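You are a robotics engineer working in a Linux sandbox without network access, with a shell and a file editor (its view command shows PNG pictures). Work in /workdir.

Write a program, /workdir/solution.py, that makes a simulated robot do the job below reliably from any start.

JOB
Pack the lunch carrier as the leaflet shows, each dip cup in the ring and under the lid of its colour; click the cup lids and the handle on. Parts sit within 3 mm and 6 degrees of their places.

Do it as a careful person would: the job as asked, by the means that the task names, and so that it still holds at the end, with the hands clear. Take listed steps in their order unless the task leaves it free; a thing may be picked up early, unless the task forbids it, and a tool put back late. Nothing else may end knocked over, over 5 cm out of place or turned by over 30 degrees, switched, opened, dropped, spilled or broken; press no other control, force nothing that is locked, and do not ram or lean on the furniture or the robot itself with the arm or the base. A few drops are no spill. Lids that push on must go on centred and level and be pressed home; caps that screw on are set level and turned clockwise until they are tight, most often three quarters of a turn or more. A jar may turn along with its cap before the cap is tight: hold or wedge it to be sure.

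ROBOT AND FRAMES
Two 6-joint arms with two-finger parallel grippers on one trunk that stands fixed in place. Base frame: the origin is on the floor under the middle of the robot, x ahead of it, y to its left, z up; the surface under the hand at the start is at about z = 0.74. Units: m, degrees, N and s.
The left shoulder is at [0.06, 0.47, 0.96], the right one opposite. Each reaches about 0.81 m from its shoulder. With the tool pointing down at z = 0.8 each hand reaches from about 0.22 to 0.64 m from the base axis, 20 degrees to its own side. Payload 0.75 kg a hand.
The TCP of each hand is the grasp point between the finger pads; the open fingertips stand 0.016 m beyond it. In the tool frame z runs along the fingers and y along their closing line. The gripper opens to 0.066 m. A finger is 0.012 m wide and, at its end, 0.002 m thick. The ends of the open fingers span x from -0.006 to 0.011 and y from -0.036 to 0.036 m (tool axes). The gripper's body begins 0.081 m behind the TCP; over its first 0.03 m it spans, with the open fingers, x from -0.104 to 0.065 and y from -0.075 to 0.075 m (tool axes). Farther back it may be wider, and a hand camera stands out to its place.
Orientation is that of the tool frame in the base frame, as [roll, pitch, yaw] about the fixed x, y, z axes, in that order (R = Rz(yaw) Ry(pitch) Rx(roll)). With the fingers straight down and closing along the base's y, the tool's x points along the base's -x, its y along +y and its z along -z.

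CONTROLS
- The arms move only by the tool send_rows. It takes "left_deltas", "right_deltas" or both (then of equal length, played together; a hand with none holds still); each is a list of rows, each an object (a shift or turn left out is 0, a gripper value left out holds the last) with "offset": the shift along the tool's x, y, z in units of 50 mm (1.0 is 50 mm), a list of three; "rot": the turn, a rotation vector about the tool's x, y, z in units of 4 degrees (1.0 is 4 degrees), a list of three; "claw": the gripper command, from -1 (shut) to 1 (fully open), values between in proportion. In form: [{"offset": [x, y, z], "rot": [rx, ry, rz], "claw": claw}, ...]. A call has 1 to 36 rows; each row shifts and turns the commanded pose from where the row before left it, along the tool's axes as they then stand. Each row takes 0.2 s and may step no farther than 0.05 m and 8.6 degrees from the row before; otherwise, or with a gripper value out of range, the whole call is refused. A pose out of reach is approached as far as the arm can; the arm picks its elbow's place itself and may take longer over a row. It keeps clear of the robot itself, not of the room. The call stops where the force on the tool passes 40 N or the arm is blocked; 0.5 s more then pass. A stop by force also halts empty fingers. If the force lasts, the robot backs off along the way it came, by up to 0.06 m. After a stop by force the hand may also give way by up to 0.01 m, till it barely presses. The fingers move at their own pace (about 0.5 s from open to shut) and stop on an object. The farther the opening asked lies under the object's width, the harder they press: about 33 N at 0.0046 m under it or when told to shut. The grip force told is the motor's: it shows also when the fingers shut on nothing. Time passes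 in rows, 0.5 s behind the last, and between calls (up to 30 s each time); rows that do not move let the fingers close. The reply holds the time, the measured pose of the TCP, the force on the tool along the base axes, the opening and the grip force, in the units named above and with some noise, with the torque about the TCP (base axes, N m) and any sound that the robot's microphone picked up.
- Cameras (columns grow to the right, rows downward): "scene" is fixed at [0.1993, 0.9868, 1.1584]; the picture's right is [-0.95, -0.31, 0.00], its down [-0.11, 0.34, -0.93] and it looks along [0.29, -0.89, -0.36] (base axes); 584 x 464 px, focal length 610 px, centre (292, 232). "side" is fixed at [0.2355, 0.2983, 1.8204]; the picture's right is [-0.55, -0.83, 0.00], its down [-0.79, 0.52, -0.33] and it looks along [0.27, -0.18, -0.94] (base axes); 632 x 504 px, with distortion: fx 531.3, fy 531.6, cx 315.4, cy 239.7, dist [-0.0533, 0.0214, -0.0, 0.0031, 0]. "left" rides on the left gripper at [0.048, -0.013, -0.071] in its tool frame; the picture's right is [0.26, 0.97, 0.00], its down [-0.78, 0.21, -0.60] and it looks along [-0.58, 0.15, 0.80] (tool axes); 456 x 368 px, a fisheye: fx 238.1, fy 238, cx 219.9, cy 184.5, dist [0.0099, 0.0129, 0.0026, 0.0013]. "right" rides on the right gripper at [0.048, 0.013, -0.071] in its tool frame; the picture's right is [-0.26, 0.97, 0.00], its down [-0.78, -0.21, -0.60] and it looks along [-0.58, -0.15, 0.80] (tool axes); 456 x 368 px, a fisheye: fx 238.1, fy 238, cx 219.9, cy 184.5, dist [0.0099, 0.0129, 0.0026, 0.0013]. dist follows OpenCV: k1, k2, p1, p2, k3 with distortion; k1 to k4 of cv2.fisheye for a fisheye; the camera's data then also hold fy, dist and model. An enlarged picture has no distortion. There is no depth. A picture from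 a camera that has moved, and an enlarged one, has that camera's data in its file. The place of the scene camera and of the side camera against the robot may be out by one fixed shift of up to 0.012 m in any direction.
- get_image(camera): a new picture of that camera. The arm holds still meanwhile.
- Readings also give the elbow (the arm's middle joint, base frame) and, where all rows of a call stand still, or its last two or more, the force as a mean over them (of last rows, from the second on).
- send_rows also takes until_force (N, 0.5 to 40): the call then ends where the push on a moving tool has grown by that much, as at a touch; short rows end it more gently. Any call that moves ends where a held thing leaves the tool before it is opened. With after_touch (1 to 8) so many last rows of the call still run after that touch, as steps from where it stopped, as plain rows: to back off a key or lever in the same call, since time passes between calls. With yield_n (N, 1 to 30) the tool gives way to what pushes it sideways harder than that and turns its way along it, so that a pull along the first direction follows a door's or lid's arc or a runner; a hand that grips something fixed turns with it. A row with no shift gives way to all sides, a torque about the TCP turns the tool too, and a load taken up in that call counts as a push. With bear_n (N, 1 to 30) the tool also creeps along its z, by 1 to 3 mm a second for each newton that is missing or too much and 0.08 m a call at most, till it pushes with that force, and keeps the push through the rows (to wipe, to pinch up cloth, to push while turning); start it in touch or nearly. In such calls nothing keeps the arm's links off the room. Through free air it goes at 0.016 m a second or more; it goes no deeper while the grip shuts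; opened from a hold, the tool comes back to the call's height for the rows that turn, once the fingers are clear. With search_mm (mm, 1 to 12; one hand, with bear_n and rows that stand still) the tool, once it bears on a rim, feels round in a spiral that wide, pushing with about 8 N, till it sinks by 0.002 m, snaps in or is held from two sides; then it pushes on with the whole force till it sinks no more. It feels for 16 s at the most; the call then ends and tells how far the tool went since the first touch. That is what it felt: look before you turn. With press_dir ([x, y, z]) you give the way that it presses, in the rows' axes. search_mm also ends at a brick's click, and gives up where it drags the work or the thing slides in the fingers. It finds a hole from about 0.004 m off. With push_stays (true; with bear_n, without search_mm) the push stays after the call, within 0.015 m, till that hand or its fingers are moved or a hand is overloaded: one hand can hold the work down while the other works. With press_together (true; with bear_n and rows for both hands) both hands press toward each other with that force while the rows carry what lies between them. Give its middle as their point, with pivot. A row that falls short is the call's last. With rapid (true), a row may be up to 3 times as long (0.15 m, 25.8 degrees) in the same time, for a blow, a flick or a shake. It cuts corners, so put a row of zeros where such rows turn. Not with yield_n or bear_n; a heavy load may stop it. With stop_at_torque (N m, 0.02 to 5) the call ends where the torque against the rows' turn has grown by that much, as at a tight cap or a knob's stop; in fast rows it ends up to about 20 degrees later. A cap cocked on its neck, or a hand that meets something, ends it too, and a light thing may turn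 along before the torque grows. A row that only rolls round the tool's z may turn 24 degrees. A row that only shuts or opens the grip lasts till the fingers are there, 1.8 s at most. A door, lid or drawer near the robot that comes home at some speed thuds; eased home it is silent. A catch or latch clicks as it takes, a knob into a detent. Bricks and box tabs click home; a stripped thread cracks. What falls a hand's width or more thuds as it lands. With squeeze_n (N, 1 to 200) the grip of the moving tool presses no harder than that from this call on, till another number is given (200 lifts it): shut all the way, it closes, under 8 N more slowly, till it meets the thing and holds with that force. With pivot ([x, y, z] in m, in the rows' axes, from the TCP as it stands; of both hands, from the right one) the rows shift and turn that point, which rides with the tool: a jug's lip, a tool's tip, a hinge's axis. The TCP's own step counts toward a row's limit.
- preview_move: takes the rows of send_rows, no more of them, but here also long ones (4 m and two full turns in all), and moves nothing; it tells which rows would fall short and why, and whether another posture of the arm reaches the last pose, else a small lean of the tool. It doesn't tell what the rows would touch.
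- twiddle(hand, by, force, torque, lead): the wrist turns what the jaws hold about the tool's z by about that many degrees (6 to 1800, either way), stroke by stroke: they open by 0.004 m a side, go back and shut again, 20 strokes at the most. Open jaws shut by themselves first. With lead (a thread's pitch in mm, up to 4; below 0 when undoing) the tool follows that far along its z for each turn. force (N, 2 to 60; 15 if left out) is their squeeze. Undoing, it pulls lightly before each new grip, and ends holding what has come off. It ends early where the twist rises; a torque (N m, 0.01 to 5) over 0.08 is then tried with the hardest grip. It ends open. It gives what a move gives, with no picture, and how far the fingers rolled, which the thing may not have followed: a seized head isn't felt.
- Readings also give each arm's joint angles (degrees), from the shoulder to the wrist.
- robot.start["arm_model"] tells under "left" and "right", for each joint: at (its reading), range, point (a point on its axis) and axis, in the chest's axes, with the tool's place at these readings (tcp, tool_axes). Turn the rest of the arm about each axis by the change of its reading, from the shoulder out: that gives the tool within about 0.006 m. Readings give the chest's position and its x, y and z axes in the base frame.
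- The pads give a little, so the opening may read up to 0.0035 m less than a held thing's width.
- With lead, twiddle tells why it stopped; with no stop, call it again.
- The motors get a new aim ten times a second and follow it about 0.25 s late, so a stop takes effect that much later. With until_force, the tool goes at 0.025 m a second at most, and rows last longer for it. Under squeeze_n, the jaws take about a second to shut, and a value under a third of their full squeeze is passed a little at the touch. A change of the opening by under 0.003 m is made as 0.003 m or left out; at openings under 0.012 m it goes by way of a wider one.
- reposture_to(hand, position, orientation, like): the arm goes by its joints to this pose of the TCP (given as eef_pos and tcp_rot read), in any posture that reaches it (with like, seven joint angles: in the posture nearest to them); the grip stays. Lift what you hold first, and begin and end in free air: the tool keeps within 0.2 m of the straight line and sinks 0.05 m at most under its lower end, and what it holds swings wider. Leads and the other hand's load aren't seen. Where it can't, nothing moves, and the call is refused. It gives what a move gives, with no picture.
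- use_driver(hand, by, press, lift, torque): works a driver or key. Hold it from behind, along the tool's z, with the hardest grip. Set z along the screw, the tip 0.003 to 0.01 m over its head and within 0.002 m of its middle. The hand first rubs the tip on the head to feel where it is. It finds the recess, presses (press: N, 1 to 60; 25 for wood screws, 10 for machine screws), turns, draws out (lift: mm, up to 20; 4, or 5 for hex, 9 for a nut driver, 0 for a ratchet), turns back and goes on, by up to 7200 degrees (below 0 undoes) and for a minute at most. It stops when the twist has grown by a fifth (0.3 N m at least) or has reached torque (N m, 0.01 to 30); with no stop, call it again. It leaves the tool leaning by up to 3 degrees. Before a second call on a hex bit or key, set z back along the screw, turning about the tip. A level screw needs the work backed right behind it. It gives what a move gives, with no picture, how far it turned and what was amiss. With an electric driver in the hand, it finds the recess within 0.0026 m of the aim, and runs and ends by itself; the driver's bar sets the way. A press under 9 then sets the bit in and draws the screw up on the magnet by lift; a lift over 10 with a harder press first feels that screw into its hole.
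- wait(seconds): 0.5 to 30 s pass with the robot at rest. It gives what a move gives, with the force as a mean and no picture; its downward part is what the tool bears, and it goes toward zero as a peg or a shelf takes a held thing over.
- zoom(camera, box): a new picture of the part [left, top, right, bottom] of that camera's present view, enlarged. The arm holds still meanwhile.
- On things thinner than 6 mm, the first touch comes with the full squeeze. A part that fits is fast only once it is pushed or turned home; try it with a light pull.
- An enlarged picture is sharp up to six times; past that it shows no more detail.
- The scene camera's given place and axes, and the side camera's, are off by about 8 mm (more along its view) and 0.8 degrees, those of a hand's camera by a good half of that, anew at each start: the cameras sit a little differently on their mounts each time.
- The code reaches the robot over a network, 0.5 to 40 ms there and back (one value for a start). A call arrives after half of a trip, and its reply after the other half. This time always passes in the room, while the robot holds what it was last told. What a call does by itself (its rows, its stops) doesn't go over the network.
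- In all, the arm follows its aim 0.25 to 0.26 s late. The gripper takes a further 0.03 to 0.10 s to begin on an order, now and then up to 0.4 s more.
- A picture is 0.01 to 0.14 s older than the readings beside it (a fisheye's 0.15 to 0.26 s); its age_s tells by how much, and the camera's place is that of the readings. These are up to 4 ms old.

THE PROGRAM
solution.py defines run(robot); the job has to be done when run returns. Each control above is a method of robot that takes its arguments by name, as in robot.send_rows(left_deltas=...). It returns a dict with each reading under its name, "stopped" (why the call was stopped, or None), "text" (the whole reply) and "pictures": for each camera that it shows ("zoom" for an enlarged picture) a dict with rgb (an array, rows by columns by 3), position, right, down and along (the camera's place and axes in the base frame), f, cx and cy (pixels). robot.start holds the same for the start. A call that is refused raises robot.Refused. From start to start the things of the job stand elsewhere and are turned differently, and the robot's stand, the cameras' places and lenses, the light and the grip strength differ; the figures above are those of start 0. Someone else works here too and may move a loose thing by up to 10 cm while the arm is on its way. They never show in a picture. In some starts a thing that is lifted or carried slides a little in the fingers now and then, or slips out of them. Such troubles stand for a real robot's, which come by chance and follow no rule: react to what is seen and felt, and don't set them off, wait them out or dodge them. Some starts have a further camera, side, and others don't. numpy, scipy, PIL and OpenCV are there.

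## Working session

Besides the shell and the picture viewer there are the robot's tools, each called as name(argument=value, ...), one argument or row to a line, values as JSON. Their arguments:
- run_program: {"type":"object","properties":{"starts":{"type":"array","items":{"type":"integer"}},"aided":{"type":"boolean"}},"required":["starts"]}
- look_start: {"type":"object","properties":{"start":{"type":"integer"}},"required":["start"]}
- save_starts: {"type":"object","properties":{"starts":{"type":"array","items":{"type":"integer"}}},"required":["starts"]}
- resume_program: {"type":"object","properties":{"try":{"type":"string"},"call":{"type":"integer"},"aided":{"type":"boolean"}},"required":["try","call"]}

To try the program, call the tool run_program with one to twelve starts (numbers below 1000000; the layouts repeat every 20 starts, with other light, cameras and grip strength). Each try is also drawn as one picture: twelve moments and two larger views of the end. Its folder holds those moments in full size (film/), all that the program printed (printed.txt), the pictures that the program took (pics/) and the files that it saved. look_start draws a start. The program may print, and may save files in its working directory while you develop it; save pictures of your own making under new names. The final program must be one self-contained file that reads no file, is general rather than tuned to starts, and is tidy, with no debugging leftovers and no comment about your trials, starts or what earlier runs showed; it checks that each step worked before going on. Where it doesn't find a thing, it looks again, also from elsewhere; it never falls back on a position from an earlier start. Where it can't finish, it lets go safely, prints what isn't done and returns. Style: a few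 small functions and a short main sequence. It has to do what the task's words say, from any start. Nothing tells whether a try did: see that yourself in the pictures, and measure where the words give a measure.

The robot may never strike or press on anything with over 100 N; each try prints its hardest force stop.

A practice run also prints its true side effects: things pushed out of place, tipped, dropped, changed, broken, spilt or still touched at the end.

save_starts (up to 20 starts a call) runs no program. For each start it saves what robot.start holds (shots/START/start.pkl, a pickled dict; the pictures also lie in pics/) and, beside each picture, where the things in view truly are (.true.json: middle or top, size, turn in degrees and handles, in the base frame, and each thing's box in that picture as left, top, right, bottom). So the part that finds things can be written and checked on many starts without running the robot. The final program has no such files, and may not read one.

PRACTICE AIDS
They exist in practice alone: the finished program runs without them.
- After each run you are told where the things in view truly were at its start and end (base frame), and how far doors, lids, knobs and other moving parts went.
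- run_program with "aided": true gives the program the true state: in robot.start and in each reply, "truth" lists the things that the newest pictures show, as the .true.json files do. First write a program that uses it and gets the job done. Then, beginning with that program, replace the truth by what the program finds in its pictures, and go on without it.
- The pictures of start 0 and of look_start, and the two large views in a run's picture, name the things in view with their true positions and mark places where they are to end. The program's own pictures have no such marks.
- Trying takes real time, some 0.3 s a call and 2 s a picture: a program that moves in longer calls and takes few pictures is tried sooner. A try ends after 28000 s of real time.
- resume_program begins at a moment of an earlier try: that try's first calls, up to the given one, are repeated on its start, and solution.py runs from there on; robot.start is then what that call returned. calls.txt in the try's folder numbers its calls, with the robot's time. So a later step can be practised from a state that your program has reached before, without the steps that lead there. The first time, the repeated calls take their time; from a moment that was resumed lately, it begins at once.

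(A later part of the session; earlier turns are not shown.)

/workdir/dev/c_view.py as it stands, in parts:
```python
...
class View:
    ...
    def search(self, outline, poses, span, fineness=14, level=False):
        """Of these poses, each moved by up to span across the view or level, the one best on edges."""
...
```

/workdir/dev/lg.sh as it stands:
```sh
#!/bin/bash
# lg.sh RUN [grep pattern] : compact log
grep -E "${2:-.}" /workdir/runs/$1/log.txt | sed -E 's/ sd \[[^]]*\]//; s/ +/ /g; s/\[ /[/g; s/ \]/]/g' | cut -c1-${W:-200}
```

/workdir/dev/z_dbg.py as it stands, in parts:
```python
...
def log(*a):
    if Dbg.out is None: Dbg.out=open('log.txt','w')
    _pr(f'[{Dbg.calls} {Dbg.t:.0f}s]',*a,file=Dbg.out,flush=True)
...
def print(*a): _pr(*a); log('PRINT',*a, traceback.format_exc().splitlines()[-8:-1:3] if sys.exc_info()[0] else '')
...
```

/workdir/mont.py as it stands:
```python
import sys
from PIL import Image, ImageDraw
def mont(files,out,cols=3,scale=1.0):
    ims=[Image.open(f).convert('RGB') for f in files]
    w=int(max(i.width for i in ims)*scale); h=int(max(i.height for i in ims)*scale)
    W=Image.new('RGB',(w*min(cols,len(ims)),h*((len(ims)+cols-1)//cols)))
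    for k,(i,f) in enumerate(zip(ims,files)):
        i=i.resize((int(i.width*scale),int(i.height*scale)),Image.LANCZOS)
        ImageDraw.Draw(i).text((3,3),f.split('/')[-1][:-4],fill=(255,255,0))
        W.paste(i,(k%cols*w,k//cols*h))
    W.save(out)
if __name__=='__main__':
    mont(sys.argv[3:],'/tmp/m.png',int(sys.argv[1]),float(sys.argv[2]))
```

```bash
cd /workdir/dev; W=175 ./lg.sh 034_start2 'fit#|find' | head -34 | sed -E 's/moved \[[^]]*\]//; s/ tilt.*//; s/ q \[.*//'
```

```text
[4 6s] move l find to [340. 260. 1050.] miss [-1.8 1.8 2.7] 0.1deg
[5 6s] fit#1 find_fingers<scan q 0.84 [-1.5 -6.8 1.7] yaw -0.2 lean [-0.2 -0.2]  
[7 6s] fit#2 examine<scan left tray q 0.52 [529.5 427.3 733.2] yaw 4.5 lean [1.8 0.1]  | true [530. 430. 746.] yaw -90.0
[8 6s] fit#3 examine<scan left tray q 0.28 [536.1 317.8 734.6] yaw 5.0 lean [-0.2 -2.6]  | true [530. 430. 746.] yaw -90.0
[9 6s] fit#4 examine<scan frame q 0.80 [478.9 134.2 748.3] yaw 68.8 lean [1.5 3.1]  | true [455. 142. 824.] yaw -116.0
[10 6s] fit#5 examine<scan blue tin q 0.56 [404.1 513.2 742.3] yaw 44.2 lean [-0.1 -0.2]  | true [427. 517. 769.] yaw 166.0
[11 6s] fit#6 examine<scan blue tin q 0.61 [476.1 -92.2 743.1] yaw 95.2 lean [-0.7 0.5]  | true [427. 517. 769.] yaw 166.0
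[12 6s] fit#7 examine<scan red tin q 0.48 [404. 512.5 743.1] yaw 43.8 lean [0.2 -0.2]  | true [610. 480. 769.] yaw -90.0
[13 6s] fit#8 examine<scan red tin q 0.74 [475.1 -93.6 742.7] yaw 94.4 lean [0. -0.2]  | true [610. 480. 769.] yaw -90.0
[14 6s] fit#9 examine<scan red cap q 0.75 [491.9 322.9 737.7] yaw -0.0 lean [-0.3 0.9]  | true [496. 319. 749.] yaw -111.0
[15 6s] fit#10 examine<scan red cup q 0.75 [712. 471.3 733.9] yaw -0.0 lean [-0.6 1.3]  | true [725. 448. 754.] yaw 37.0
[16 6s] fit#11 examine<scan yellow cup q 0.86 [387.5 335.9 742.8] yaw -0.0 lean [-0.3 0.5]  | true [396. 341. 757.] yaw -180.0
[17 6s] fit#12 examine<scan green cup q 0.86 [558.1 343.9 740.4] yaw -0.0 lean [-0.3 0.7]  | true [565. 335. 757.] yaw -90.0
[18 14s] move l find to [460. 300. 1050.] miss [-0.8 0.3 -1.5] 0.3deg
[20 14s] fit#13 examine<scan left tray q 0.70 [518.7 427.4 737.6] yaw 4.5 lean [0.1 0.3]  | true [530. 430. 746.] yaw -90.0
[21 14s] fit#14 examine<scan blue tin q 0.74 [424.6 508.9 742.1] yaw 165.7 lean [0.1 -0.2]  | true [427. 517. 769.] yaw 166.0
[22 14s] fit#15 examine<scan red tin q 0.67 [608.7 472.7 742.] yaw 90.2 lean [0.1 0.3]  | true [610. 480. 769.] yaw -90.0
[24 22s] move r find to [340. -100. 1050.] miss [1.7 0.1 0.4] 0.3deg
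[25 22s] fit#16 find_fingers<scan q 0.86 [-3.3 1.2 -1.2] yaw -0.1 lean [-0.1 0.]  
[27 22s] fit#17 examine<scan right tray q 0.75 [530.4 -135.7 741.2] yaw 2.7 lean [0.6 0.2]  | true [530. -140. 748.] yaw -90.0
[28 22s] fit#18 examine<scan lid q 0.72 [612.5 -92. 739.4] yaw -0.0 lean [0.1 -0.9]  | true [610. -90. 759.] yaw -90.0
[29 22s] fit#19 examine<scan handle q 0.67 [475. -242.5 742.7] yaw 0.2 lean [0.1 -0.2]  | true [475. -240. 775.] yaw 0.0
[30 22s] fit#20 examine<scan yellow tin q 0.74 [448.8 -97.1 744.2] yaw 90.1 lean [-0.1 -0.7]  | true [450. -95. 769.] yaw -90.0
[31 22s] fit#21 examine<scan yellow cap q 0.78 [601.4 -243. 739.4] yaw 0.0 lean [-0.5 -0.5]  | true [595. -238. 749.] yaw -90.0
[32 22s] fit#22 examine<scan green cap q 0.71 [660. -266.5 736.8] yaw -0.0 lean [-0.5 0.1]  | true [650. -260. 749.] yaw 97.0
[36 46s] fit#23 examine<pick_up yellow cap q 0.58 [596.7 -240.2 740.3] yaw -44.9 lean [3.6 3.]  | true [595. -238. 749.] yaw -90.0
[41 55s] move l find to [340. 260. 1050.] miss [-1.4 1.2 -0.3] 0.3deg
[43 55s] fit#24 examine<scan yellow cap q 0.28 [768.3 234.1 739.2] yaw -0.1 lean [3.4 -4.4]  | true [595. -238. 749.] yaw -90.0
[44 57s] move l find to [460. 300. 1050.] miss [3.1 -0.1 0.3] 0.5deg
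[46 57s] fit#25 examine<scan yellow cap q 0.26 [768.4 240.1 743.] yaw 0.0 lean [-0.5 -0.3]  | true [595. -238. 749.] yaw -90.0
[47 59s] move l find to [560. 360. 1050.] miss [0.8 -2.4 2.1] 0.4deg
[49 62s] move l find to [360. 80. 1050.] miss [-1.5 -1.2 2.3] 0.6deg
[51 62s] fit#26 examine<scan yellow cap q 0.30 [758.5 245.8 739.5] yaw 0.1 lean [-1.8 -4.]  | true [595. -238. 749.] yaw -90.0
[52 66s] move l find to [340. 520. 1050.] miss [2.2 -0.9 3.] 0.4deg
```

```bash
cd /workdir/dev; W=175 ./lg.sh 034_start5 'fit#|find' | head -36 | sed -E 's/moved \[[^]]*\]//; s/ tilt.*//; s/ q \[.*//'
```

```text
[4 6s] move l find to [340. 260. 1050.] miss [-0.7 0.4 2.4] 0.2deg
[5 6s] fit#1 find_fingers<scan q 0.86 [-0.7 -0.1 4.2] yaw -0.2 lean [-0.2 -0.1]  
[7 6s] fit#2 examine<scan left tray q 0.53 [545.7 384.7 743.5] yaw 1.5 lean [1.7 -2.7]  | true [530. 380. 746.] yaw -90.0
[8 6s] fit#3 examine<scan left tray q 0.44 [602.7 386. 736.2] yaw 1.7 lean [-3.5 -2.]  | true [530. 380. 746.] yaw -90.0
[9 6s] fit#4 examine<scan blue tin q 0.76 [468. 432. 754.1] yaw 92.2 lean [-0.7 4.4]  | true [450. 430. 769.] yaw -90.0
[10 6s] fit#5 examine<scan red tin q 0.73 [443.2 -116.6 742.6] yaw 67.2 lean [-0. -0.1]  | true [610. 430. 769.] yaw -90.0
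[11 6s] fit#6 examine<scan red tin q 0.55 [605.3 435.6 742.3] yaw 25.0 lean [-0.2 0.3]  | true [610. 430. 769.] yaw -90.0
[12 6s] fit#7 examine<scan red cap q 0.72 [485.8 264.1 738.6] yaw -0.0 lean [-0.6 1.3]  | true [481. 263. 749.] yaw 95.0
[13 6s] fit#8 examine<scan red cup q 0.86 [641.5 266.9 739.8] yaw 0.0 lean [-0.2 -0.4]  | true [637. 260. 757.] yaw -109.0
[14 6s] fit#9 examine<scan yellow cup q 0.86 [427. 302.5 743.9] yaw -0.0 lean [-0.2 0.2]  | true [427. 304. 757.] yaw 81.0
[15 6s] fit#10 examine<scan green cup q 0.85 [567.3 289.2 741.5] yaw -0.0 lean [-0.3 1.]  | true [565. 285. 757.] yaw -90.0
[16 14s] move l find to [460. 300. 1050.] miss [0.3 1. 0.6] 0.3deg
[18 14s] fit#11 examine<scan left tray q 0.81 [528.7 378.5 738.9] yaw 2.1 lean [-0.1 0.4]  | true [530. 380. 746.] yaw -90.0
[19 14s] fit#12 examine<scan frame q 0.81 [465.9 107.3 740.4] yaw 12.6 lean [0.4 -0.1]  | true [465. 112. 824.] yaw 12.0
[20 14s] fit#13 examine<scan red tin q 0.66 [610.8 426.7 744.] yaw 90.2 lean [-0.1 0.1]  | true [610. 430. 769.] yaw -90.0
[22 22s] move r find to [340. -100. 1050.] miss [1.1 -2. 0.8] 0.7deg
[23 22s] fit#14 find_fingers<scan q 0.86 [2.5 -5.5 -2.8] yaw -0.0 lean [-0.1 -0.]  
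[25 22s] fit#15 examine<scan right tray q 0.76 [530.7 -230.9 746.7] yaw -2.5 lean [4.6 0.3]  | true [530. -190. 748.] yaw -90.0
[26 22s] fit#16 examine<scan lid q 0.75 [617.9 -149.6 738.8] yaw -0.0 lean [0.3 -0.7]  | true [610. -140. 759.] yaw -90.0
[27 22s] fit#17 examine<scan handle q 0.21 [544.6 346.5 748.9] yaw 81.1 lean [4.4 5.]  | true [475. -290. 775.] yaw 0.0
[28 22s] fit#18 examine<scan handle q 0.15 [522.1 407.1 752.7] yaw 88.2 lean [-1.8 -57.2]  | true [475. -290. 775.] yaw 0.0
[29 22s] fit#19 examine<scan yellow tin q 0.74 [432.1 -124.3 741.8] yaw 64.8 lean [0.1 -0.5]  | true [427. -116. 769.] yaw 65.0
[30 22s] fit#20 examine<scan yellow cap q 0.78 [605.5 -299.9 738.2] yaw 0.0 lean [-0.2 0.]  | true [595. -288. 749.] yaw -90.0
[31 22s] fit#21 examine<scan green cap q 0.75 [661.7 -305.1 736.8] yaw -0.0 lean [-0.2 0.2]  | true [649. -292. 749.] yaw 93.0
[32 27s] move r find to [460. -150. 1050.] miss [2.5 0.2 1.] 0.3deg
[34 27s] fit#22 examine<scan handle q 0.38 [471. -299. 745.8] yaw 0.0 lean [5.4 0.6]  | true [475. -290. 775.] yaw 0.0
[35 27s] fit#23 examine<scan handle q 0.49 [478.5 -343.8 796.6] yaw 176.8 lean [56.9 -3.7]  | true [475. -290. 775.] yaw 0.0
[36 27s] fit#24 examine<scan handle q 0.43 [486.7 -241.8 798.9] yaw -5.0 lean [-57.1 5.1]  | true [475. -290. 775.] yaw 0.0
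[37 31s] move r find to [550. -250. 1050.] miss [-19.6 -8.3 -6.] 0.5deg
[39 31s] fit#25 examine<scan handle q 0.66 [480.8 -291.5 753.1] yaw -0.3 lean [0.5 -1.1]  | true [475. -290. 775.] yaw 0.0
[43 51s] fit#26 examine<pick_up yellow cap q 0.79 [596.2 -284.8 739.4] yaw 30.0 lean [-0.7 -0.1]  | true [595. -288. 749.] yaw -90.0
[46 54s] fit#27 pick_up<fetch yellow cap q 0.82 [596.2 -285.4 739.3] yaw 30.0 lean [-0.4 -0.]  | true [595. -288. 749.] yaw -90.0
[54 68s] fit#28 track<set_down yellow cap q 0.75 [363. -6.6 789.8] yaw -0.4 lean [-1. 0.6]  | true [351. 2. 797.] yaw -119.0
[59 74s] fit#29 examine<set_down yellow cap q 0.80 [359.9 -9.5 738.4] yaw -0.0 lean [-0.6 0.7]  | true [347. -1. 745.] yaw -119.0
[65 88s] fit#30 examine<pick_up yellow cap q 0.70 [347.2 -14.7 738.1] yaw -105.0 lean [1.6 0.7]  | true [347. -1. 745.] yaw -119.0
[68 90s] fit#31 pick_up<fetch yellow cap q 0.77 [345.3 -13.4 738.6] yaw -105.0 lean [0.1 0.1]  | true [347. -1. 745.] yaw -119.0
```

```bash
cd /workdir/dev; W=190 ./lg.sh 034_start5 | awk '/STEP 9/,/not where it was/' | grep -v "move l \(park\|hover\)" | sed -E 's/ q \[[^]]*\] F/ F/' | cut -c1-190 | head -60
```

```text
[398 593s] STEP 9 cap_cup ['yellow cap'] cpu 66
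[398 593s] plan yellow cap 0.1s left start [512.4 329.9 743.5] yaw 75.0 lean [0. 0.] axis [0.0, 0.0, -1.0] goal [402.3 99.3 864.8] yaw 96.0 lean [-0. 0.] clear 72 4
[399 594s] grip l (0.066,) gap 65.9 force 0.0
[404 608s] fit#125 examine<pick_up yellow cap q 0.62 [512.2 330.7 742.2] yaw 74.9 lean [-2.6 0.1] moved [-0.2 0.8 -1.3] | true [511. 335. 749.] yaw -89.0 tilt 0 foot [0.744, 0.755]
[404 608s] PRINT Trouble: the yellow cap is not where it was. [" arm, goal = fetch(bench, name, goals, 0.07, colour + ' ring', colour + ' cup')", ' pick_up(bench, *way[:-1])', " raise Failed
```

```bash
cd /workdir/dev; W=190 ./lg.sh 034_start5 | awk '/STEP 9/,/was not found/' | grep -v "move l \(park\|hover\|find\)\|move r\|grip" | sed -E 's/ q \[[^]]*\] F/ F/; s/ moved \[[^]]*\]//' | cut -c1-170 | tail -n +6 | head -44
```

```text
[411 618s] fit#126 examine<scan yellow cap q 0.76 [515.7 331.2 739.8] yaw -0.0 lean [-0.7 0.7] | true [511. 335. 749.] yaw -89.0 tilt 0 foot [0.744, 0.755]
[412 620s] plan yellow cap 0.4s left start [513. 330. 744.] yaw 75.0 lean [-0. 0.] axis [0.0, 0.0, -1.0] goal [402.3 99.3 864.8] yaw 96.0 lean [-0. 0.] clear 73 4
[416 627s] fit#127 examine<pick_up yellow cap q 0.63 [511.8 330.9 741.9] yaw 74.9 lean [-3. -1.3] | true [511. 335. 749.] yaw -89.0 tilt 0 foot [0.744, 0.755]
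[417 628s] move l pick_up to [513.3 332.9 809.9] miss [0.4 -1.5 -1.3] 0.0deg F [3.1 -1.3 3.4] gap 65.9
[419 629s] fit#128 pick_up<fetch yellow cap q 0.71 [512.1 330. 743.6] yaw 75.0 lean [-0.1 -0.] | true [511. 335. 749.] yaw -89.0 tilt 0 foot [0.744, 0.755]
[420 630s] move l pick_up to [513.1 333.2 786.6] miss [2.6 0.3 -0.5] 0.3deg F [4.2 -2.2 3.6] gap 55.1
[421 632s] move l pick_up to [513. 333.3 761.6] miss [-0.3 1. -0.] 0.6deg F [1.8 0.8 3.5] gap 55.1
[423 635s] move l pick_up to [512.4 334.1 800.6] miss [0.7 0.9 -7.4] 1.0deg F [-2.3 0.3 -7.5] gap 37.8
[424 637s] move l centre_on to [513.1 335. 1020.] miss [-2.6 0.2 -5.1] 0.8deg F [-2.4 0.2 -7.6] gap 37.8
[425 640s] move l centre_on to [401. 103.3 1020.] miss [-0.1 2. 5.1] 0.7deg F [-12.3 14.4 -7.8] gap 37.8
[426 641s] move l centre_on to [401. 103.3 951.8] miss [-1.8 2.1 -1.2] 0.2deg F [2.7 -3.9 4.9] gap 37.8
[427 641s] fit#129 track<centre_on yellow cap q 0.66 [399.2 100.9 933.4] yaw 96.1 lean [-0.3 0.] | true [399. 110. 940.] yaw -68.0 tilt 1 foot [0.934, 0.945]
[428 641s] fit#130 see_past<centre_on yellow cup q 0.82 [401.6 97.3 864.2] yaw 96.0 lean [-0.7 0.5] | true [401. 107. 858.] yaw -153.0 tilt 0 foot [0.845, 0.872]
[429 643s] move l descend to [401.4 101.7 911.6] miss [-0.2 1. -0.7] 0.6deg F [3.2 -2.4 4.2] gap 37.8
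[430 643s] fit#131 track<descend yellow cap q 0.65 [401.3 98.1 893.8] yaw 96.3 lean [-0.6 -0.1] | true [402. 108. 900.] yaw -68.0 tilt 1 foot [0.894, 0.906]
[430 643s] MISS yellow cap h 30 [0.8 0.2 -0.4] [0.1 -0.6 0.3]
[431 643s] fit#132 see_past<centre_on yellow cup q 0.82 [401. 97.2 865.2] yaw 96.0 lean [0.1 0.] | true [401. 107. 858.] yaw -153.0 tilt 0 foot [0.845, 0.872]
[432 645s] move l descend to [400.9 101.7 892.5] miss [0.1 0.1 -1.4] 0.4deg F [2.9 -3.4 4.1] gap 37.8
[433 645s] fit#133 track<descend yellow cap q 0.70 [400.9 96.7 874.2] yaw 96.1 lean [-0.2 -0.] | true [401. 107. 880.] yaw -68.0 tilt 1 foot [0.874, 0.886]
[433 645s] MISS yellow cap h 10 [-0.5 0.2 -1.1] [0. -0.2 0.1]
[434 646s] move l centre_on to [400.7 101.8 885.2] miss [0.4 -0.5 1.2] 0.3deg F [-1.2 1.8 6.5] gap 37.8
[436 652s] fit#134 track<centre_on yellow cap q 0.64 [400.2 96.1 865.1] yaw 96.0 lean [0. -0.2] | true [401. 106. 872.] yaw -68.0 tilt 1 foot [0.866, 0.878]
[438 655s] move l let_go to [401.4 101. 932.1] miss [1.5 -1.3 -3.3] 0.3deg F [-1.8 2.9 -6.4] gap 46.8
[439 655s] fit#135 confirm<cap_cup yellow cap q 0.69 [400.9 95.4 869.] yaw 95.9 lean [1.7 1.4] | true [400. 106. 872.] yaw -68.0 tilt 0 foot [0.866, 0.877]
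[439 655s] CONFIRM yellow cap [-1.8 0.3 3.7] [-1.2 1.8 0.] proud 4.5
[439 655s] PRINT Trouble: the yellow cap does not sit well. [' step(bench, *arguments)', ' confirm(bench, arm, name, goal, PARTS[name].outline)', " raise Failed(f'the {na
[441 657s] move l let_go to [403.6 98.6 980.3] miss [-0.6 0.7 -2.3] 0.4deg F [-1.5 1.6 -7.5] gap 55.8
[443 663s] plan yellow cap 0.1s left start [400.9 95.4 869.] yaw -84.1 lean [1.7 1.4] axis [0.0, 0.0, -1.0] goal [402.3 99.3 864.8] yaw 96.0 lean [-0. 0.] clear 5 4
[447 670s] fit#136 examine<pick_up yellow cap q 0.60 [400.7 97.2 867.2] yaw -84.1 lean [4.3 1.9] | true [400. 106. 872.] yaw -68.0 tilt 0 foot [0.866, 0.877]
[447 670s] PRINT Trouble: the yellow cap is not where it was. [" arm, goal = fetch(bench, name, goals, 0.07, colour + ' ring', colour + ' cup')", ' pick_up(bench, *way[:-
[449 672s] move l let_go to [398.3 91.9 995.4] miss [0.3 -0.8 -1.6] 0.6deg F [-1.1 1.9 -7.4] gap 65.9
[454 679s] fit#137 examine<scan yellow cap q 0.35 [778.8 228.9 740.4] yaw -0.3 lean [4.4 -8.] | true [400. 106. 872.] yaw -68.0 tilt 0 foot [0.866, 0.877]
[457 681s] fit#138 examine<scan yellow cap q 0.31 [775.9 225.8 736.9] yaw -0.0 lean [2.1 -0.7] | true [400. 106. 872.] yaw -68.0 tilt 0 foot [0.866, 0.877]
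[462 686s] fit#139 examine<scan yellow cap q 0.32 [785. 242.4 733.8] yaw -0.0 lean [0.8 -3.4] | true [400. 106. 872.] yaw -68.0 tilt 0 foot [0.866, 0.877]
[469 695s] fit#140 examine<scan yellow cap q 0.28 [775.8 238.5 742.7] yaw 0.0 lean [-1.2 -2.4] | true [400. 106. 872.] yaw -68.0 tilt 0 foot [0.866, 0.877]
[482 712s] PRINT Trouble: the yellow cap was not found. [' t=time.process_time(); w=_p(bench,name,goals,*a); Dbg.cur=name', ' starts = turned(name, bench.locate(name))', 
```

```bash
cd /workdir/dev; cat > t_z.py <<'EOF'
import re,sys,glob,numpy as np,collections
D=collections.defaultdict(list)
for d in sum((glob.glob(f'/workdir/runs/{r}*') for r in sys.argv[1:]),[]):
    for l in open(d+'/log.txt'):
        m=re.search(r'fit#(\d+) (\S+) (.*) q ([\d.]+) \[([^\]]*)\] yaw \S+ lean \[([^\]]*)\].*\| true \[([^\]]*)\].*foot \[([\d.]+), ([\d.]+)',l)
        if not m or 'scan' in m[2] or 'see_past' in m[2]: continue
        p,t,le=(np.array(m[k].split(),float) for k in (5,7,6)); name=m[3]; kind=name if 'cap' in name else name.split()[-1]
        half={'cap':5.5,'cup':13.5,'tin':25,'lid':15.5,'handle':31,'frame':84}[name.split()[-1]]
        if np.linalg.norm(p[:2]-t[:2])<25 and float(m[4])>.5: D[(kind,m[2].split('<')[0] if m[2].startswith('track') else m[2])].append((p[2]-t[2]+half,np.linalg.norm(le)))
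for k in sorted(D):
    v=np.array(D[k]); print(*k,len(v),f'dz {v[:,0].mean():.1f} +- {v[:,0].std():.1f} lean {v[:,1].mean():.1f} max {v[:,1].max():.1f}')
EOF
python t_z.py 034; grep -h CONFIRM ../runs/034*/log.txt | sed -E 's/^\[[^]]*\] CONFIRM //; s/ +/ /g; s/\[ /[/g' | sort | awk '{printf "%s | ", $0; if (NR%2==0) print ""}'
```

```text
cup confirm<seat_cup 16 dz 0.4 +- 3.9 lean 1.5 max 3.1
cup examine<pick_up 17 dz 1.7 +- 2.0 lean 1.2 max 5.3
cup pick_up<fetch 16 dz 2.4 +- 2.0 lean 0.2 max 0.4
cup track 72 dz 0.9 +- 3.6 lean 0.6 max 3.2
frame examine<pick_up 5 dz 0.1 +- 1.7 lean 0.4 max 0.5
frame examine<set_down 5 dz 1.9 +- 2.4 lean 0.9 max 2.9
frame pick_up<fetch 5 dz 0.4 +- 1.3 lean 0.1 max 0.2
frame track 4 dz 1.6 +- 3.9 lean 8.4 max 11.9
green cap confirm<cap_cup 3 dz 0.6 +- 0.2 lean 1.4 max 1.9
green cap examine<pick_up 26 dz -1.0 +- 1.8 lean 1.7 max 5.0
green cap examine<set_down 10 dz 0.1 +- 2.2 lean 0.8 max 1.6
green cap pick_up<fetch 13 dz -0.4 +- 1.6 lean 0.2 max 0.8
green cap track 22 dz -0.6 +- 1.6 lean 0.6 max 1.1
handle confirm<lower_on 3 dz -1.8 +- 0.7 lean 1.2 max 1.7
handle examine<click_on 3 dz 3.9 +- 0.6 lean 1.7 max 2.3
handle examine<pick_up 5 dz -2.8 +- 1.7 lean 0.6 max 1.0
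handle examine<set_down 2 dz 0.7 +- 0.1 lean 0.8 max 0.8
handle pick_up<fetch 5 dz -0.6 +- 0.4 lean 0.5 max 1.1
handle track 43 dz -0.6 +- 1.3 lean 3.4 max 10.4
lid confirm<lower_on 3 dz -0.4 +- 0.3 lean 0.3 max 0.5
lid examine<pick_up 3 dz -0.4 +- 2.7 lean 0.7 max 1.0
lid pick_up<fetch 3 dz 0.5 +- 2.5 lean 0.6 max 0.9
lid track 18 dz -0.7 +- 1.0 lean 0.6 max 1.7
red cap confirm<cap_cup 5 dz 1.0 +- 2.0 lean 1.2 max 2.0
red cap examine<pick_up 6 dz -1.5 +- 1.5 lean 2.3 max 4.3
red cap pick_up<fetch 5 dz -0.2 +- 1.3 lean 0.1 max 0.2
red cap track 20 dz -0.4 +- 1.9 lean 0.5 max 1.2
tin confirm<lower_on 15 dz -0.4 +- 1.6 lean 0.2 max 0.5
tin examine<find_rings 5 dz 0.2 +- 2.0 lean 0.5 max 1.1
tin examine<pick_up 16 dz -0.7 +- 1.0 lean 0.5 max 2.2
tin pick_up<fetch 16 dz -0.2 +- 1.1 lean 0.4 max 1.3
tin track 115 dz -0.4 +- 1.7 lean 0.6 max 3.2
yellow cap confirm<cap_cup 5 dz 1.3 +- 2.1 lean 1.3 max 2.2
yellow cap examine<pick_up 21 dz -1.0 +- 2.0 lean 2.3 max 4.9
yellow cap examine<set_down 12 dz 0.4 +- 1.8 lean 1.5 max 4.5
yellow cap pick_up<fetch 17 dz -0.3 +- 1.8 lean 0.2 max 0.4
yellow cap track 35 dz -0.2 +- 1.8 lean 0.5 max 1.6
blue tin [-0.5 -0.2 -0.7] [-0.2 -0.1 0.8] proud -0.4 | blue tin [0.5 0. -1.5] [-0.3 -0.2 0.3] proud -1.1 | 
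blue tin [0.9 -1.5 -1.2] [-0.4 -0. 0.3] proud -0.8 | blue tin [1.4 -0.5 -0.3] [-0.4 0. 1. ] proud 0.2 | 
blue tin [2.2 -1.7 -0.4] [-0.3 0.1 0.4] proud 0.0 | green cap [-0.5 -1.2 1.5] [-0.6 1.6 -0. ] proud 2.1 | 
green cap [-0.7 -0.3 3.1] [-0.3 0.4 0. ] proud 3.3 | green cap [-2. -0.3 1.9] [-1.1 1.6 0. ] proud 2.5 | 
green cup [1. 0.5 0.7] [0.1 2.1 -0. ] proud 1.3 | green cup [1.2 0.1 -0.4] [-0.8 1.8 -0. ] proud 0.1 | 
green cup [1.3 -0.8 1.5] [-0.7 2. -0. ] proud 2.2 | green cup [1.4 -0.1 0.5] [0.2 -0.6 0. ] proud 0.7 | 
green cup [2.1 -0.5 -0.3] [1.5 1.9 0. ] proud 0.4 | handle [1.3 0.2 1.7] [-0.8 0.3 -3.1] proud 3.0 | 
handle [1.7 0.9 0.6] [1. 0.6 2.6] proud 2.3 | handle [2.4 0.4 0.5] [1.4 -0.7 -0.8] proud 2.9 | 
lid [-0.4 0.8 1. ] [0.3 0.1 0. ] proud 1.4 | lid [0.1 1.3 0.8] [-0.3 0.4 -0. ] proud 1.3 | 
lid [0.3 -0.8 -0. ] [-0.1 0.2 -0. ] proud 0.3 | red cap [-0. 0.4 0.8] [0.1 0.5 -0. ] proud 1.0 | 
red cap [-0.3 -0.3 1.7] [0.7 -0.9 0. ] proud 2.1 | red cap [-1. -0.2 2.8] [-0.9 1.6 0. ] proud 3.4 | 
red cap [-1.3 0.5 1.7] [-0.1 0.5 -0. ] proud 1.9 | red cap [0.4 -0.4 1.7] [-0.5 1.9 0. ] proud 2.3 | 
red cup [0.3 0.4 -0.7] [1. 2.2 0. ] proud 0.0 | red cup [0.4 -1.5 1. ] [0.6 -0.6 0. ] proud 1.2 | 
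red cup [0.7 1.1 0. ] [0.5 -0.2 0. ] proud 0.2 | red cup [0.8 -2.1 -0.3] [-0.3 0.8 0. ] proud -0.0 | 
red cup [1.3 1.6 3.8] [2.4 1.8 -0.1] proud 4.7 | red cup [2.7 0.1 -0.8] [0.7 -0.2 -0. ] proud -0.6 | 
red tin [-0.1 -0.4 1.2] [-0.1 -0.1 0.2] proud 1.3 | red tin [-0.5 -1.3 -0.4] [-0.1 0. 0.2] proud -0.3 | 
red tin [0.1 -0.1 -0.4] [0.2 0.1 -0. ] proud -0.1 | red tin [0.1 -0.4 0.1] [0.1 -0.1 0.1] proud 0.2 | 
red tin [1. 0.1 -0.5] [0.1 0. 0.4] proud -0.4 | yellow cap [-0.2 0.3 0.3] [-0.1 1.5 0. ] proud 0.8 | 
yellow cap [-0.4 0. 0.6] [-0.1 0.6 -0. ] proud 0.8 | yellow cap [-1.8 0.3 3.7] [-1.2 1.8 0. ] proud 4.5 | 
yellow cap [0.2 0.6 1.1] [0. 0.2 -0. ] proud 1.2 | yellow cap [0.6 0.2 1.7] [-1.5 1.4 0. ] proud 2.4 | 
yellow cup [0.5 0.2 -0.2] [-0.8 -0.3 0. ] proud 0.1 | yellow cup [1.3 -0.7 0.5] [-0.7 -1.8 -0. ] proud 1.0 | 
yellow cup [1.6 -0.7 0.2] [0.4 -0.2 -0. ] proud 0.3 | yellow cup [1.7 -0.2 0.1] [0.2 1.5 0. ] proud 0.5 | 
yellow cup [2.8 -1.6 0.7] [-0.4 -1.4 0. ] proud 1.1 | yellow tin [-0.6 0.7 -0.7] [-0.1 -0.1 -0.8] proud -0.4 | 
yellow tin [0.1 1.3 0.8] [-0.1 -0. 0.3] proud 0.9 | yellow tin [0.4 -0.3 -0.2] [-0. -0. 0.1] proud -0.2 | 
yellow tin [0.7 -0.1 0.1] [0.5 -0. 0.3] proud 0.7 | yellow tin [1.5 -0.3 0.3] [0.2 0.1 0.5] proud 0.5 | 
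```

```bash
cd /workdir/dev; W=190 ./lg.sh 034_start6 | grep -v "move . \(park\|hover\|find\)" | grep -B9 -A22 "STOPPED"  | sed -E 's/ q \[[^]]*\] F/ F/; s/ moved \[[^]]*\]//' | cut -c1-170; grep -n "left the tool" -B1 -A2 ../runs/034_start6/calls.txt | cut -c1-200
```

```text
[318 530s] grip r (0.066,) gap 65.9 force 0.2
[321 535s] fit#84 examine<pick_up yellow tin q 0.75 [351.6 -248.9 743.5] yaw 90.4 lean [-0.3 -0.2] | true [351. -245. 769.] yaw -90.0 tilt 0 foot [0.744, 0.794]
[322 536s] move r pick_up to [293.6 -224.9 842.5] miss [2.3 0.3 -2.2] 0.2deg F [2.8 0.9 4.4] gap 65.9
[323 539s] grip r (np.float64(0.019),) gap 18.9 force 0.0
[324 539s] fit#85 pick_up<fetch yellow tin q 0.69 [352.9 -249.5 744.3] yaw 90.4 lean [-0.3 -0.3] | true [351. -245. 769.] yaw -90.0 tilt 0 foot [0.744, 0.794]
[325 540s] move r pick_up to [295.1 -225.6 818.7] miss [0.9 -0. 0.5] 0.1deg F [1.7 2.6 5.] gap 18.9
[326 542s] move r pick_up to [295. -225.4 793.7] miss [-1.8 1.7 1.6] 0.1deg F [1.7 2.3 4.2] gap 18.9
[327 542s] grip r (0,) gap 1.9 force 33.3
[328 544s] move r pick_up to [292.9 -223.9 834.9] miss [-2.2 -0.8 -3.8] 1.2deg F [-0.4 -0.9 -9.] gap 1.9
[329 546s] STOPPED stopped in row 4 (right hand): the held thing left the tool; the commanded pose is now the measured one
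[329 546s] move r lower_on to [290.7 -224.7 1020.] miss [-0.4 -0.9 -100.9] 0.2deg F [2.7 3.4 1.8] gap 0.0
[329 546s] PRINT Trouble: the right arm stopped: stopped in row 4 (right hand): the held thing left the tool; the commanded pose is now the measured one. [' self.send(pos
[330 547s] grip r (0,) gap 0.0 force 25.6
[331 547s] grip r (0.009,) gap 10.0 force 0.0
[332 548s] ANCHOR
[333 550s] move r let_go to [290.8 -224.7 969.] miss [-0.2 -0. -1.4] 0.3deg F [-0.8 -1.8 -7.8] gap 10.0
[344 565s] fit#86 examine<scan yellow tin q 0.76 [325.1 -239.9 750.] yaw 91.7 lean [0. -1.7] | true [327. -237. 771.] yaw -89.0 tilt 2 foot [0.744, 0.798]
[345 570s] plan yellow tin 4.9s right start [330.8 -244.7 744.] yaw 91.7 lean [0. -0.] axis [0.0, 0.0, -1.0] goal [362.6 9.9 838.5] yaw 178.2 lean [0. 0.] clear 21 30
[346 571s] grip r (0.066,) gap 65.9 force 0.1
[349 576s] fit#87 examine<pick_up yellow tin q 0.73 [327.2 -241.2 745.4] yaw 91.7 lean [-0. -2.2] | true [327. -237. 771.] yaw -89.0 tilt 2 foot [0.744, 0.798]
[350 578s] move r pick_up to [271.5 -218.1 844.4] miss [2.6 0.8 0.7] 0.5deg F [2.4 1.6 5.6] gap 65.9
[351 579s] grip r (np.float64(0.019),) gap 19.2 force 0.0
[352 579s] fit#88 pick_up<fetch yellow tin q 0.69 [330.1 -241.2 746.7] yaw 91.9 lean [-0.4 -1.2] | true [327. -237. 771.] yaw -89.0 tilt 2 foot [0.744, 0.798]
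[353 580s] move r pick_up to [272.8 -218.9 822.1] miss [1.8 -1.5 -0.5] 0.5deg F [0.2 1.8 5.] gap 19.2
[354 582s] move r pick_up to [272.3 -218.7 797.1] miss [-1.7 0.2 -0.9] 0.5deg F [2.6 1.6 3.9] gap 19.2
[355 583s] grip r (0,) gap 2.2 force 33.2
[356 584s] move r pick_up to [270.6 -218.5 835.5] miss [-1.9 -1.8 -4.9] 1.0deg F [-0.7 -1.9 -9.] gap 2.2
[357 586s] move r lower_on to [268.7 -220.3 1020.] miss [0.3 -0.5 0.8] 0.3deg F [-0.9 0.1 -9.9] gap 2.2
[358 591s] move r lower_on to [335.8 -49. 1020.] miss [-1.7 -0.6 -4.5] 0.7deg F [-12.9 -19.2 -9.5] gap 1.9
[359 592s] move r lower_on to [335.8 -49. 968.5] miss [2. -0.1 -2.] 0.6deg F [9.6 15.3 1.7] gap 1.9
[360 593s] grip l (0.066,) gap 65.9 force 0.1
[361 597s] move l watch to [329.7 187.5 1006.6] miss [-0.6 2. -1.1] 0.3deg F [-9.1 9.1 -5.3] gap 65.9
```

```bash
cd /workdir/dev; W=190 ./lg.sh 034_start4 | awk '/STEP 12/,/NEVER/' | grep -v "move . \(park\|hover\|find\)\|grip"   | sed -E 's/ q \[[^]]*\] F/ F/; s/ moved \[[^]]*\]//' | cut -c1-170 | head -44
```

```text
[563 867s] STEP 12 fit_handle ['handle'] cpu 90
[563 867s] plan handle 0.1s right start [385.4 -282.7 744.] yaw 137.3 lean [0.5 -0.1] axis [0.0, -0.26, -0.97] goal [342.7 31.2 892.7] yaw -177.4 lean [-0. 0.] clear 53 2
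[568 876s] fit#157 examine<pick_up handle q 0.66 [383.9 -281.4 740.1] yaw 137.2 lean [-0.1 -0.9] | true [383. -280. 775.] yaw 137.0 tilt 0 foot [0.744, 0.805]
[569 878s] move r pick_up to [377.7 -295.3 850.1] miss [-1.2 -0.4 -0.8] 0.3deg F [-7.8 -2.5 1.7] gap 65.6
[571 879s] fit#158 pick_up<fetch handle q 0.65 [381.9 -279.8 743.3] yaw 137.1 lean [0.3 0.1] | true [383. -280. 775.] yaw 137.0 tilt 0 foot [0.744, 0.805]
[572 880s] move r pick_up to [378.2 -288.3 829.1] miss [0.8 0.7 0.5] 0.2deg F [1.1 0. 4.8] gap 33.5
[573 882s] move r pick_up to [382.6 -283.7 804.9] miss [1.2 1.3 0.6] 0.2deg F [-6.5 -3.1 3.9] gap 33.5
[575 885s] move r pick_up to [386. -281.1 846.1] miss [1. 0.3 0.9] 0.2deg F [3.3 1.2 -5.5] gap 17.8
[576 887s] move r lower_on to [387. -280.8 1020.] miss [-1.8 -1.5 0.6] 0.4deg F [1.2 0. -6.7] gap 17.8
[577 890s] move r lower_on to [346.8 33.1 1015.5] miss [0.1 -0.6 -2.2] 0.4deg F [-11.6 -19.6 -8.2] gap 17.8
[579 896s] move l watch to [322.5 204.8 1020.] miss [-0.3 -0.3 0.3] 0.3deg F [-7.4 6.4 -4.1] gap 65.9
[580 897s] move l watch to [322.5 204.8 930.4] miss [1.2 -0.5 0.3] 0.5deg F [1.6 -0.2 6.3] gap 65.9
[581 897s] fit#159 track<watch handle q 0.65 [341.8 32.3 954.2] yaw -175.9 lean [4.6 0.1] | true [341. 36. 984.] yaw -177.0 tilt 3 foot [0.953, 1.016]
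[582 897s] fit#160 see_past<watch frame q 0.65 [341. 29.9 740.] yaw -174.1 lean [0.4 -0.1] | true [343. 33. 824.] yaw 1.0 tilt 0 foot [0.74, 0.908]
[583 897s] fit#161 track<watch handle q 0.63 [341.8 32.4 953.5] yaw -176.8 lean [4.5 0.] | true [341. 36. 984.] yaw -177.0 tilt 3 foot [0.953, 1.016]
[584 899s] move r descend to [346.5 26.2 991.9] miss [-0.3 -0.1 -10.2] 1.2deg F [11.2 18.5 1.9] gap 17.8
[585 899s] fit#162 track<descend handle q 0.63 [340.5 29.9 922.4] yaw -173.1 lean [-0.4 -0.4] | true [341. 31. 954.] yaw -175.0 tilt 1 foot [0.922, 0.985]
[585 899s] MISS handle h 40 [0.8 0.7 -9.9] [-0.4 -0.3 0.9]
[586 900s] move r descend to [346.4 27.2 972.6] miss [0.1 -0.5 -1.5] 0.5deg F [-1.3 -3. 1.9] gap 17.8
[587 900s] fit#163 track<descend handle q 0.59 [340.9 30. 912.9] yaw -173.5 lean [0.3 -0.2] | true [341. 31. 943.] yaw -175.0 tilt 0 foot [0.911, 0.974]
[587 900s] MISS handle h 21 [0.4 0.7 -0.5] [0.2 -0.2 0.5]
[588 902s] move r lower_on to [346.6 27.2 953.5] miss [-0.3 3. 12.4] 1.3deg F [7.1 11.3 12.4] gap 18.1
[590 908s] fit#164 track<lower_on handle q 0.63 [343. 22.9 904.5] yaw -173.7 lean [10.2 1.8] | true [342. 29. 934.] yaw -174.0 tilt 7 foot [0.902, 0.967]
[591 909s] move r lower_on to [346.6 27.2 950.5] miss [0.2 0.7 1.5] 0.5deg F [0.8 0.6 4.8] gap 18.1
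[593 916s] fit#165 track<lower_on handle q 0.58 [342.2 23.7 891.1] yaw -174.6 lean [10. 0.7] | true [342. 29. 921.] yaw -175.0 tilt 7 foot [0.889, 0.953]
[594 916s] move r lower_on to [346.6 27.2 948.5] miss [-0.1 0.2 -0.3] 0.2deg F [6.7 8.5 0.6] gap 18.1
[596 923s] fit#166 track<lower_on handle q 0.58 [342.8 23.2 891.2] yaw -173.8 lean [8.9 0.9] | true [342. 28. 922.] yaw -175.0 tilt 6 foot [0.89, 0.954]
[596 923s] PRINT Trouble: the handle does not slip into place. [' lower_on(bench, name)', ' settle(arm, eye, goal, 0.005)', " raise Failed(f'the {arm.load} does not slip 
[598 925s] move l let_go to [322.5 222.4 973.3] miss [1.1 0.3 -1.3] 0.5deg F [0.3 -1. -7.4] gap 65.9
[602 934s] move r recover to [346.9 26.9 1020.] miss [0.1 0.5 0.4] 0.4deg F [-11.8 -17.4 -8.9] gap 18.1
[603 941s] move r set_down to [383.3 -271.7 1020.] miss [1.2 0.6 -0.5] 0.6deg F [12.4 10. 1.] gap 18.1
[604 943s] move r set_down to [383.3 -271.7 845.2] miss [1.5 1.3 -0.1] 0.3deg F [2.1 -0.1 2.7] gap 18.1
[605 943s] fit#167 track<set_down handle q 0.53 [382.9 -278. 784.3] yaw -43.9 lean [2.4 -0.9] | true [380. -274. 814.] yaw -44.0 tilt 2 foot [0.782, 0.846]
[605 943s] fit#168 track<set_down handle q 0.53 [382.9 -278. 784.3] yaw -43.9 lean [2.4 -0.9] | true [380. -274. 814.] yaw -44.0 tilt 2 foot [0.782, 0.846]
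[606 945s] move r set_down to [382.5 -274.3 822.4] miss [0.4 1.8 -0.6] 0.3deg F [2.3 1.6 3.2] gap 18.1
[607 946s] move r set_down to [382.5 -274.3 800.4] miss [1.6 0.2 5.4] 0.3deg F [3.3 4.2 14.8] gap 18.1
[609 950s] move r let_go to [399.1 -259. 851.] miss [1.7 2.3 0.4] 0.5deg F [0.4 -0.2 -7.] gap 27.0
[610 950s] fit#169 examine<set_down handle q 0.62 [382.1 -279.3 744.7] yaw -43.4 lean [0.1 -0.8] | true [380. -276. 775.] yaw -43.0 tilt 0 foot [0.744, 0.805]
[612 959s] plan handle 0.1s right start [382.1 -279.3 744.7] yaw 136.6 lean [0.1 -0.8] axis [0.0, -0.26, -0.97] goal [341.2 30.7 892.3] yaw -174.1 lean [0. -0.] clear 53 
[616 965s] fit#170 examine<pick_up handle q 0.63 [381.9 -278.3 739.5] yaw 136.8 lean [0.6 0.1] | true [380. -276. 775.] yaw -43.0 tilt 0 foot [0.744, 0.805]
[617 967s] move r pick_up to [373.6 -290.8 849.5] miss [0.5 0.3 -0.6] 0.2deg F [-0.3 1.6 5.] gap 65.9
[619 968s] fit#171 pick_up<fetch handle q 0.65 [379.6 -276.5 743.] yaw 136.9 lean [0.5 0.1] | true [380. -276. 775.] yaw -43.0 tilt 0 foot [0.744, 0.805]
[620 969s] move r pick_up to [375.7 -284.8 828.9] miss [-0.3 0.7 -1.4] 0.4deg F [-6.3 -3.3 3.3] gap 34.0
[621 971s] move r pick_up to [380.2 -280.2 804.7] miss [2.8 2.9 2.2] 0.6deg F [-5.3 -3.5 4.] gap 34.0
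```

```bash
cd /workdir/runs/034_start4; W=190 ../../dev/lg.sh 034_start4 'see_past<watch|confirm<lower_on|MISS handle' | sed -E 's/ moved \[[^]]*\]//; s/ tilt.*//' | cut -c1-170; python ../../mont.py 3 1.25 f0160.jpg f0163.jpg f0164.jpg
```

```text
[228 379s] fit#55 see_past<watch frame q 0.72 [347.4 28.3 738.] yaw 179.1 lean [0.3 0.2] | true [343. 33. 824.] yaw -1.0
[247 400s] fit#64 confirm<lower_on blue tin q 0.63 [346.9 29.6 744.1] yaw -0.6 lean [0.3 0.2] | true [343. 33. 772.] yaw 0.0
[267 435s] fit#68 see_past<watch frame q 0.59 [346.7 29.1 737.] yaw 179.5 lean [0.9 0.4] | true [343. 34. 824.] yaw 0.0
[282 454s] fit#75 confirm<lower_on red tin q 0.66 [346. 31.2 790.5] yaw -0.5 lean [-0.1 0.1] | true [343. 33. 817.] yaw 180.0
[303 491s] fit#79 see_past<watch frame q 0.60 [341.9 30.5 739.1] yaw -179.7 lean [-0.1 0.3] | true [343. 34. 824.] yaw 0.0
[316 509s] fit#85 confirm<lower_on yellow tin q 0.75 [340.5 30.5 836.] yaw -179.6 lean [-0. -0.] | true [343. 33. 862.] yaw -180.0
[547 844s] fit#150 see_past<watch frame q 0.68 [343.9 31.6 739.5] yaw -177.3 lean [-0.1 0.4] | true [343. 33. 824.] yaw 1.0
[561 861s] fit#156 confirm<lower_on lid q 0.66 [341.5 31.9 882.5] yaw 62.6 lean [0.5 0.1] | true [341. 33. 898.] yaw 125.0
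[582 897s] fit#160 see_past<watch frame q 0.65 [341. 29.9 740.] yaw -174.1 lean [0.4 -0.1] | true [343. 33. 824.] yaw 1.0
[585 899s] MISS handle h 40 [0.8 0.7 -9.9] [-0.4 -0.3 0.9]
[587 900s] MISS handle h 21 [0.4 0.7 -0.5] [0.2 -0.2 0.5]
[630 985s] fit#173 see_past<watch frame q 0.65 [340.9 30.6 739.4] yaw -175.2 lean [0.3 -0.] | true [342. 33. 824.] yaw 0.0
[633 987s] MISS handle h 40 [1.3 1.7 -10.7] [0.1 -0.6 1.7]
[635 989s] MISS handle h 21 [-0.3 1.5 -1.7] [0.5 -0. -0.]
[638 991s] MISS handle h 21 [0.4 -0.3 -0.1] [-0.3 -0.2 0.1]
[681 1076s] fit#186 see_past<watch frame q 0.65 [340.9 31.1 738.9] yaw -176.8 lean [0.1 -0.] | true [342. 33. 824.] yaw -1.0
[684 1078s] MISS handle h 40 [-1. -2.1 -11.8] [-0.9 0.3 1.9]
[686 1079s] MISS handle h 21 [-0.5 -2.7 -4.8] [-2. 0.4 0.4]
[689 1081s] MISS handle h 21 [0.9 0.4 -1.4] [1. 0. 0.3]
[692 1084s] MISS handle h 21 [-0.7 0.1 -1.3] [0.2 -0.1 -0.1]
[704 1110s] fit#195 confirm<lower_on handle q 0.54 [343.2 31.9 892.2] yaw 2.3 lean [-1.5 0.7] | true [343. 33. 924.] yaw -179.0
```

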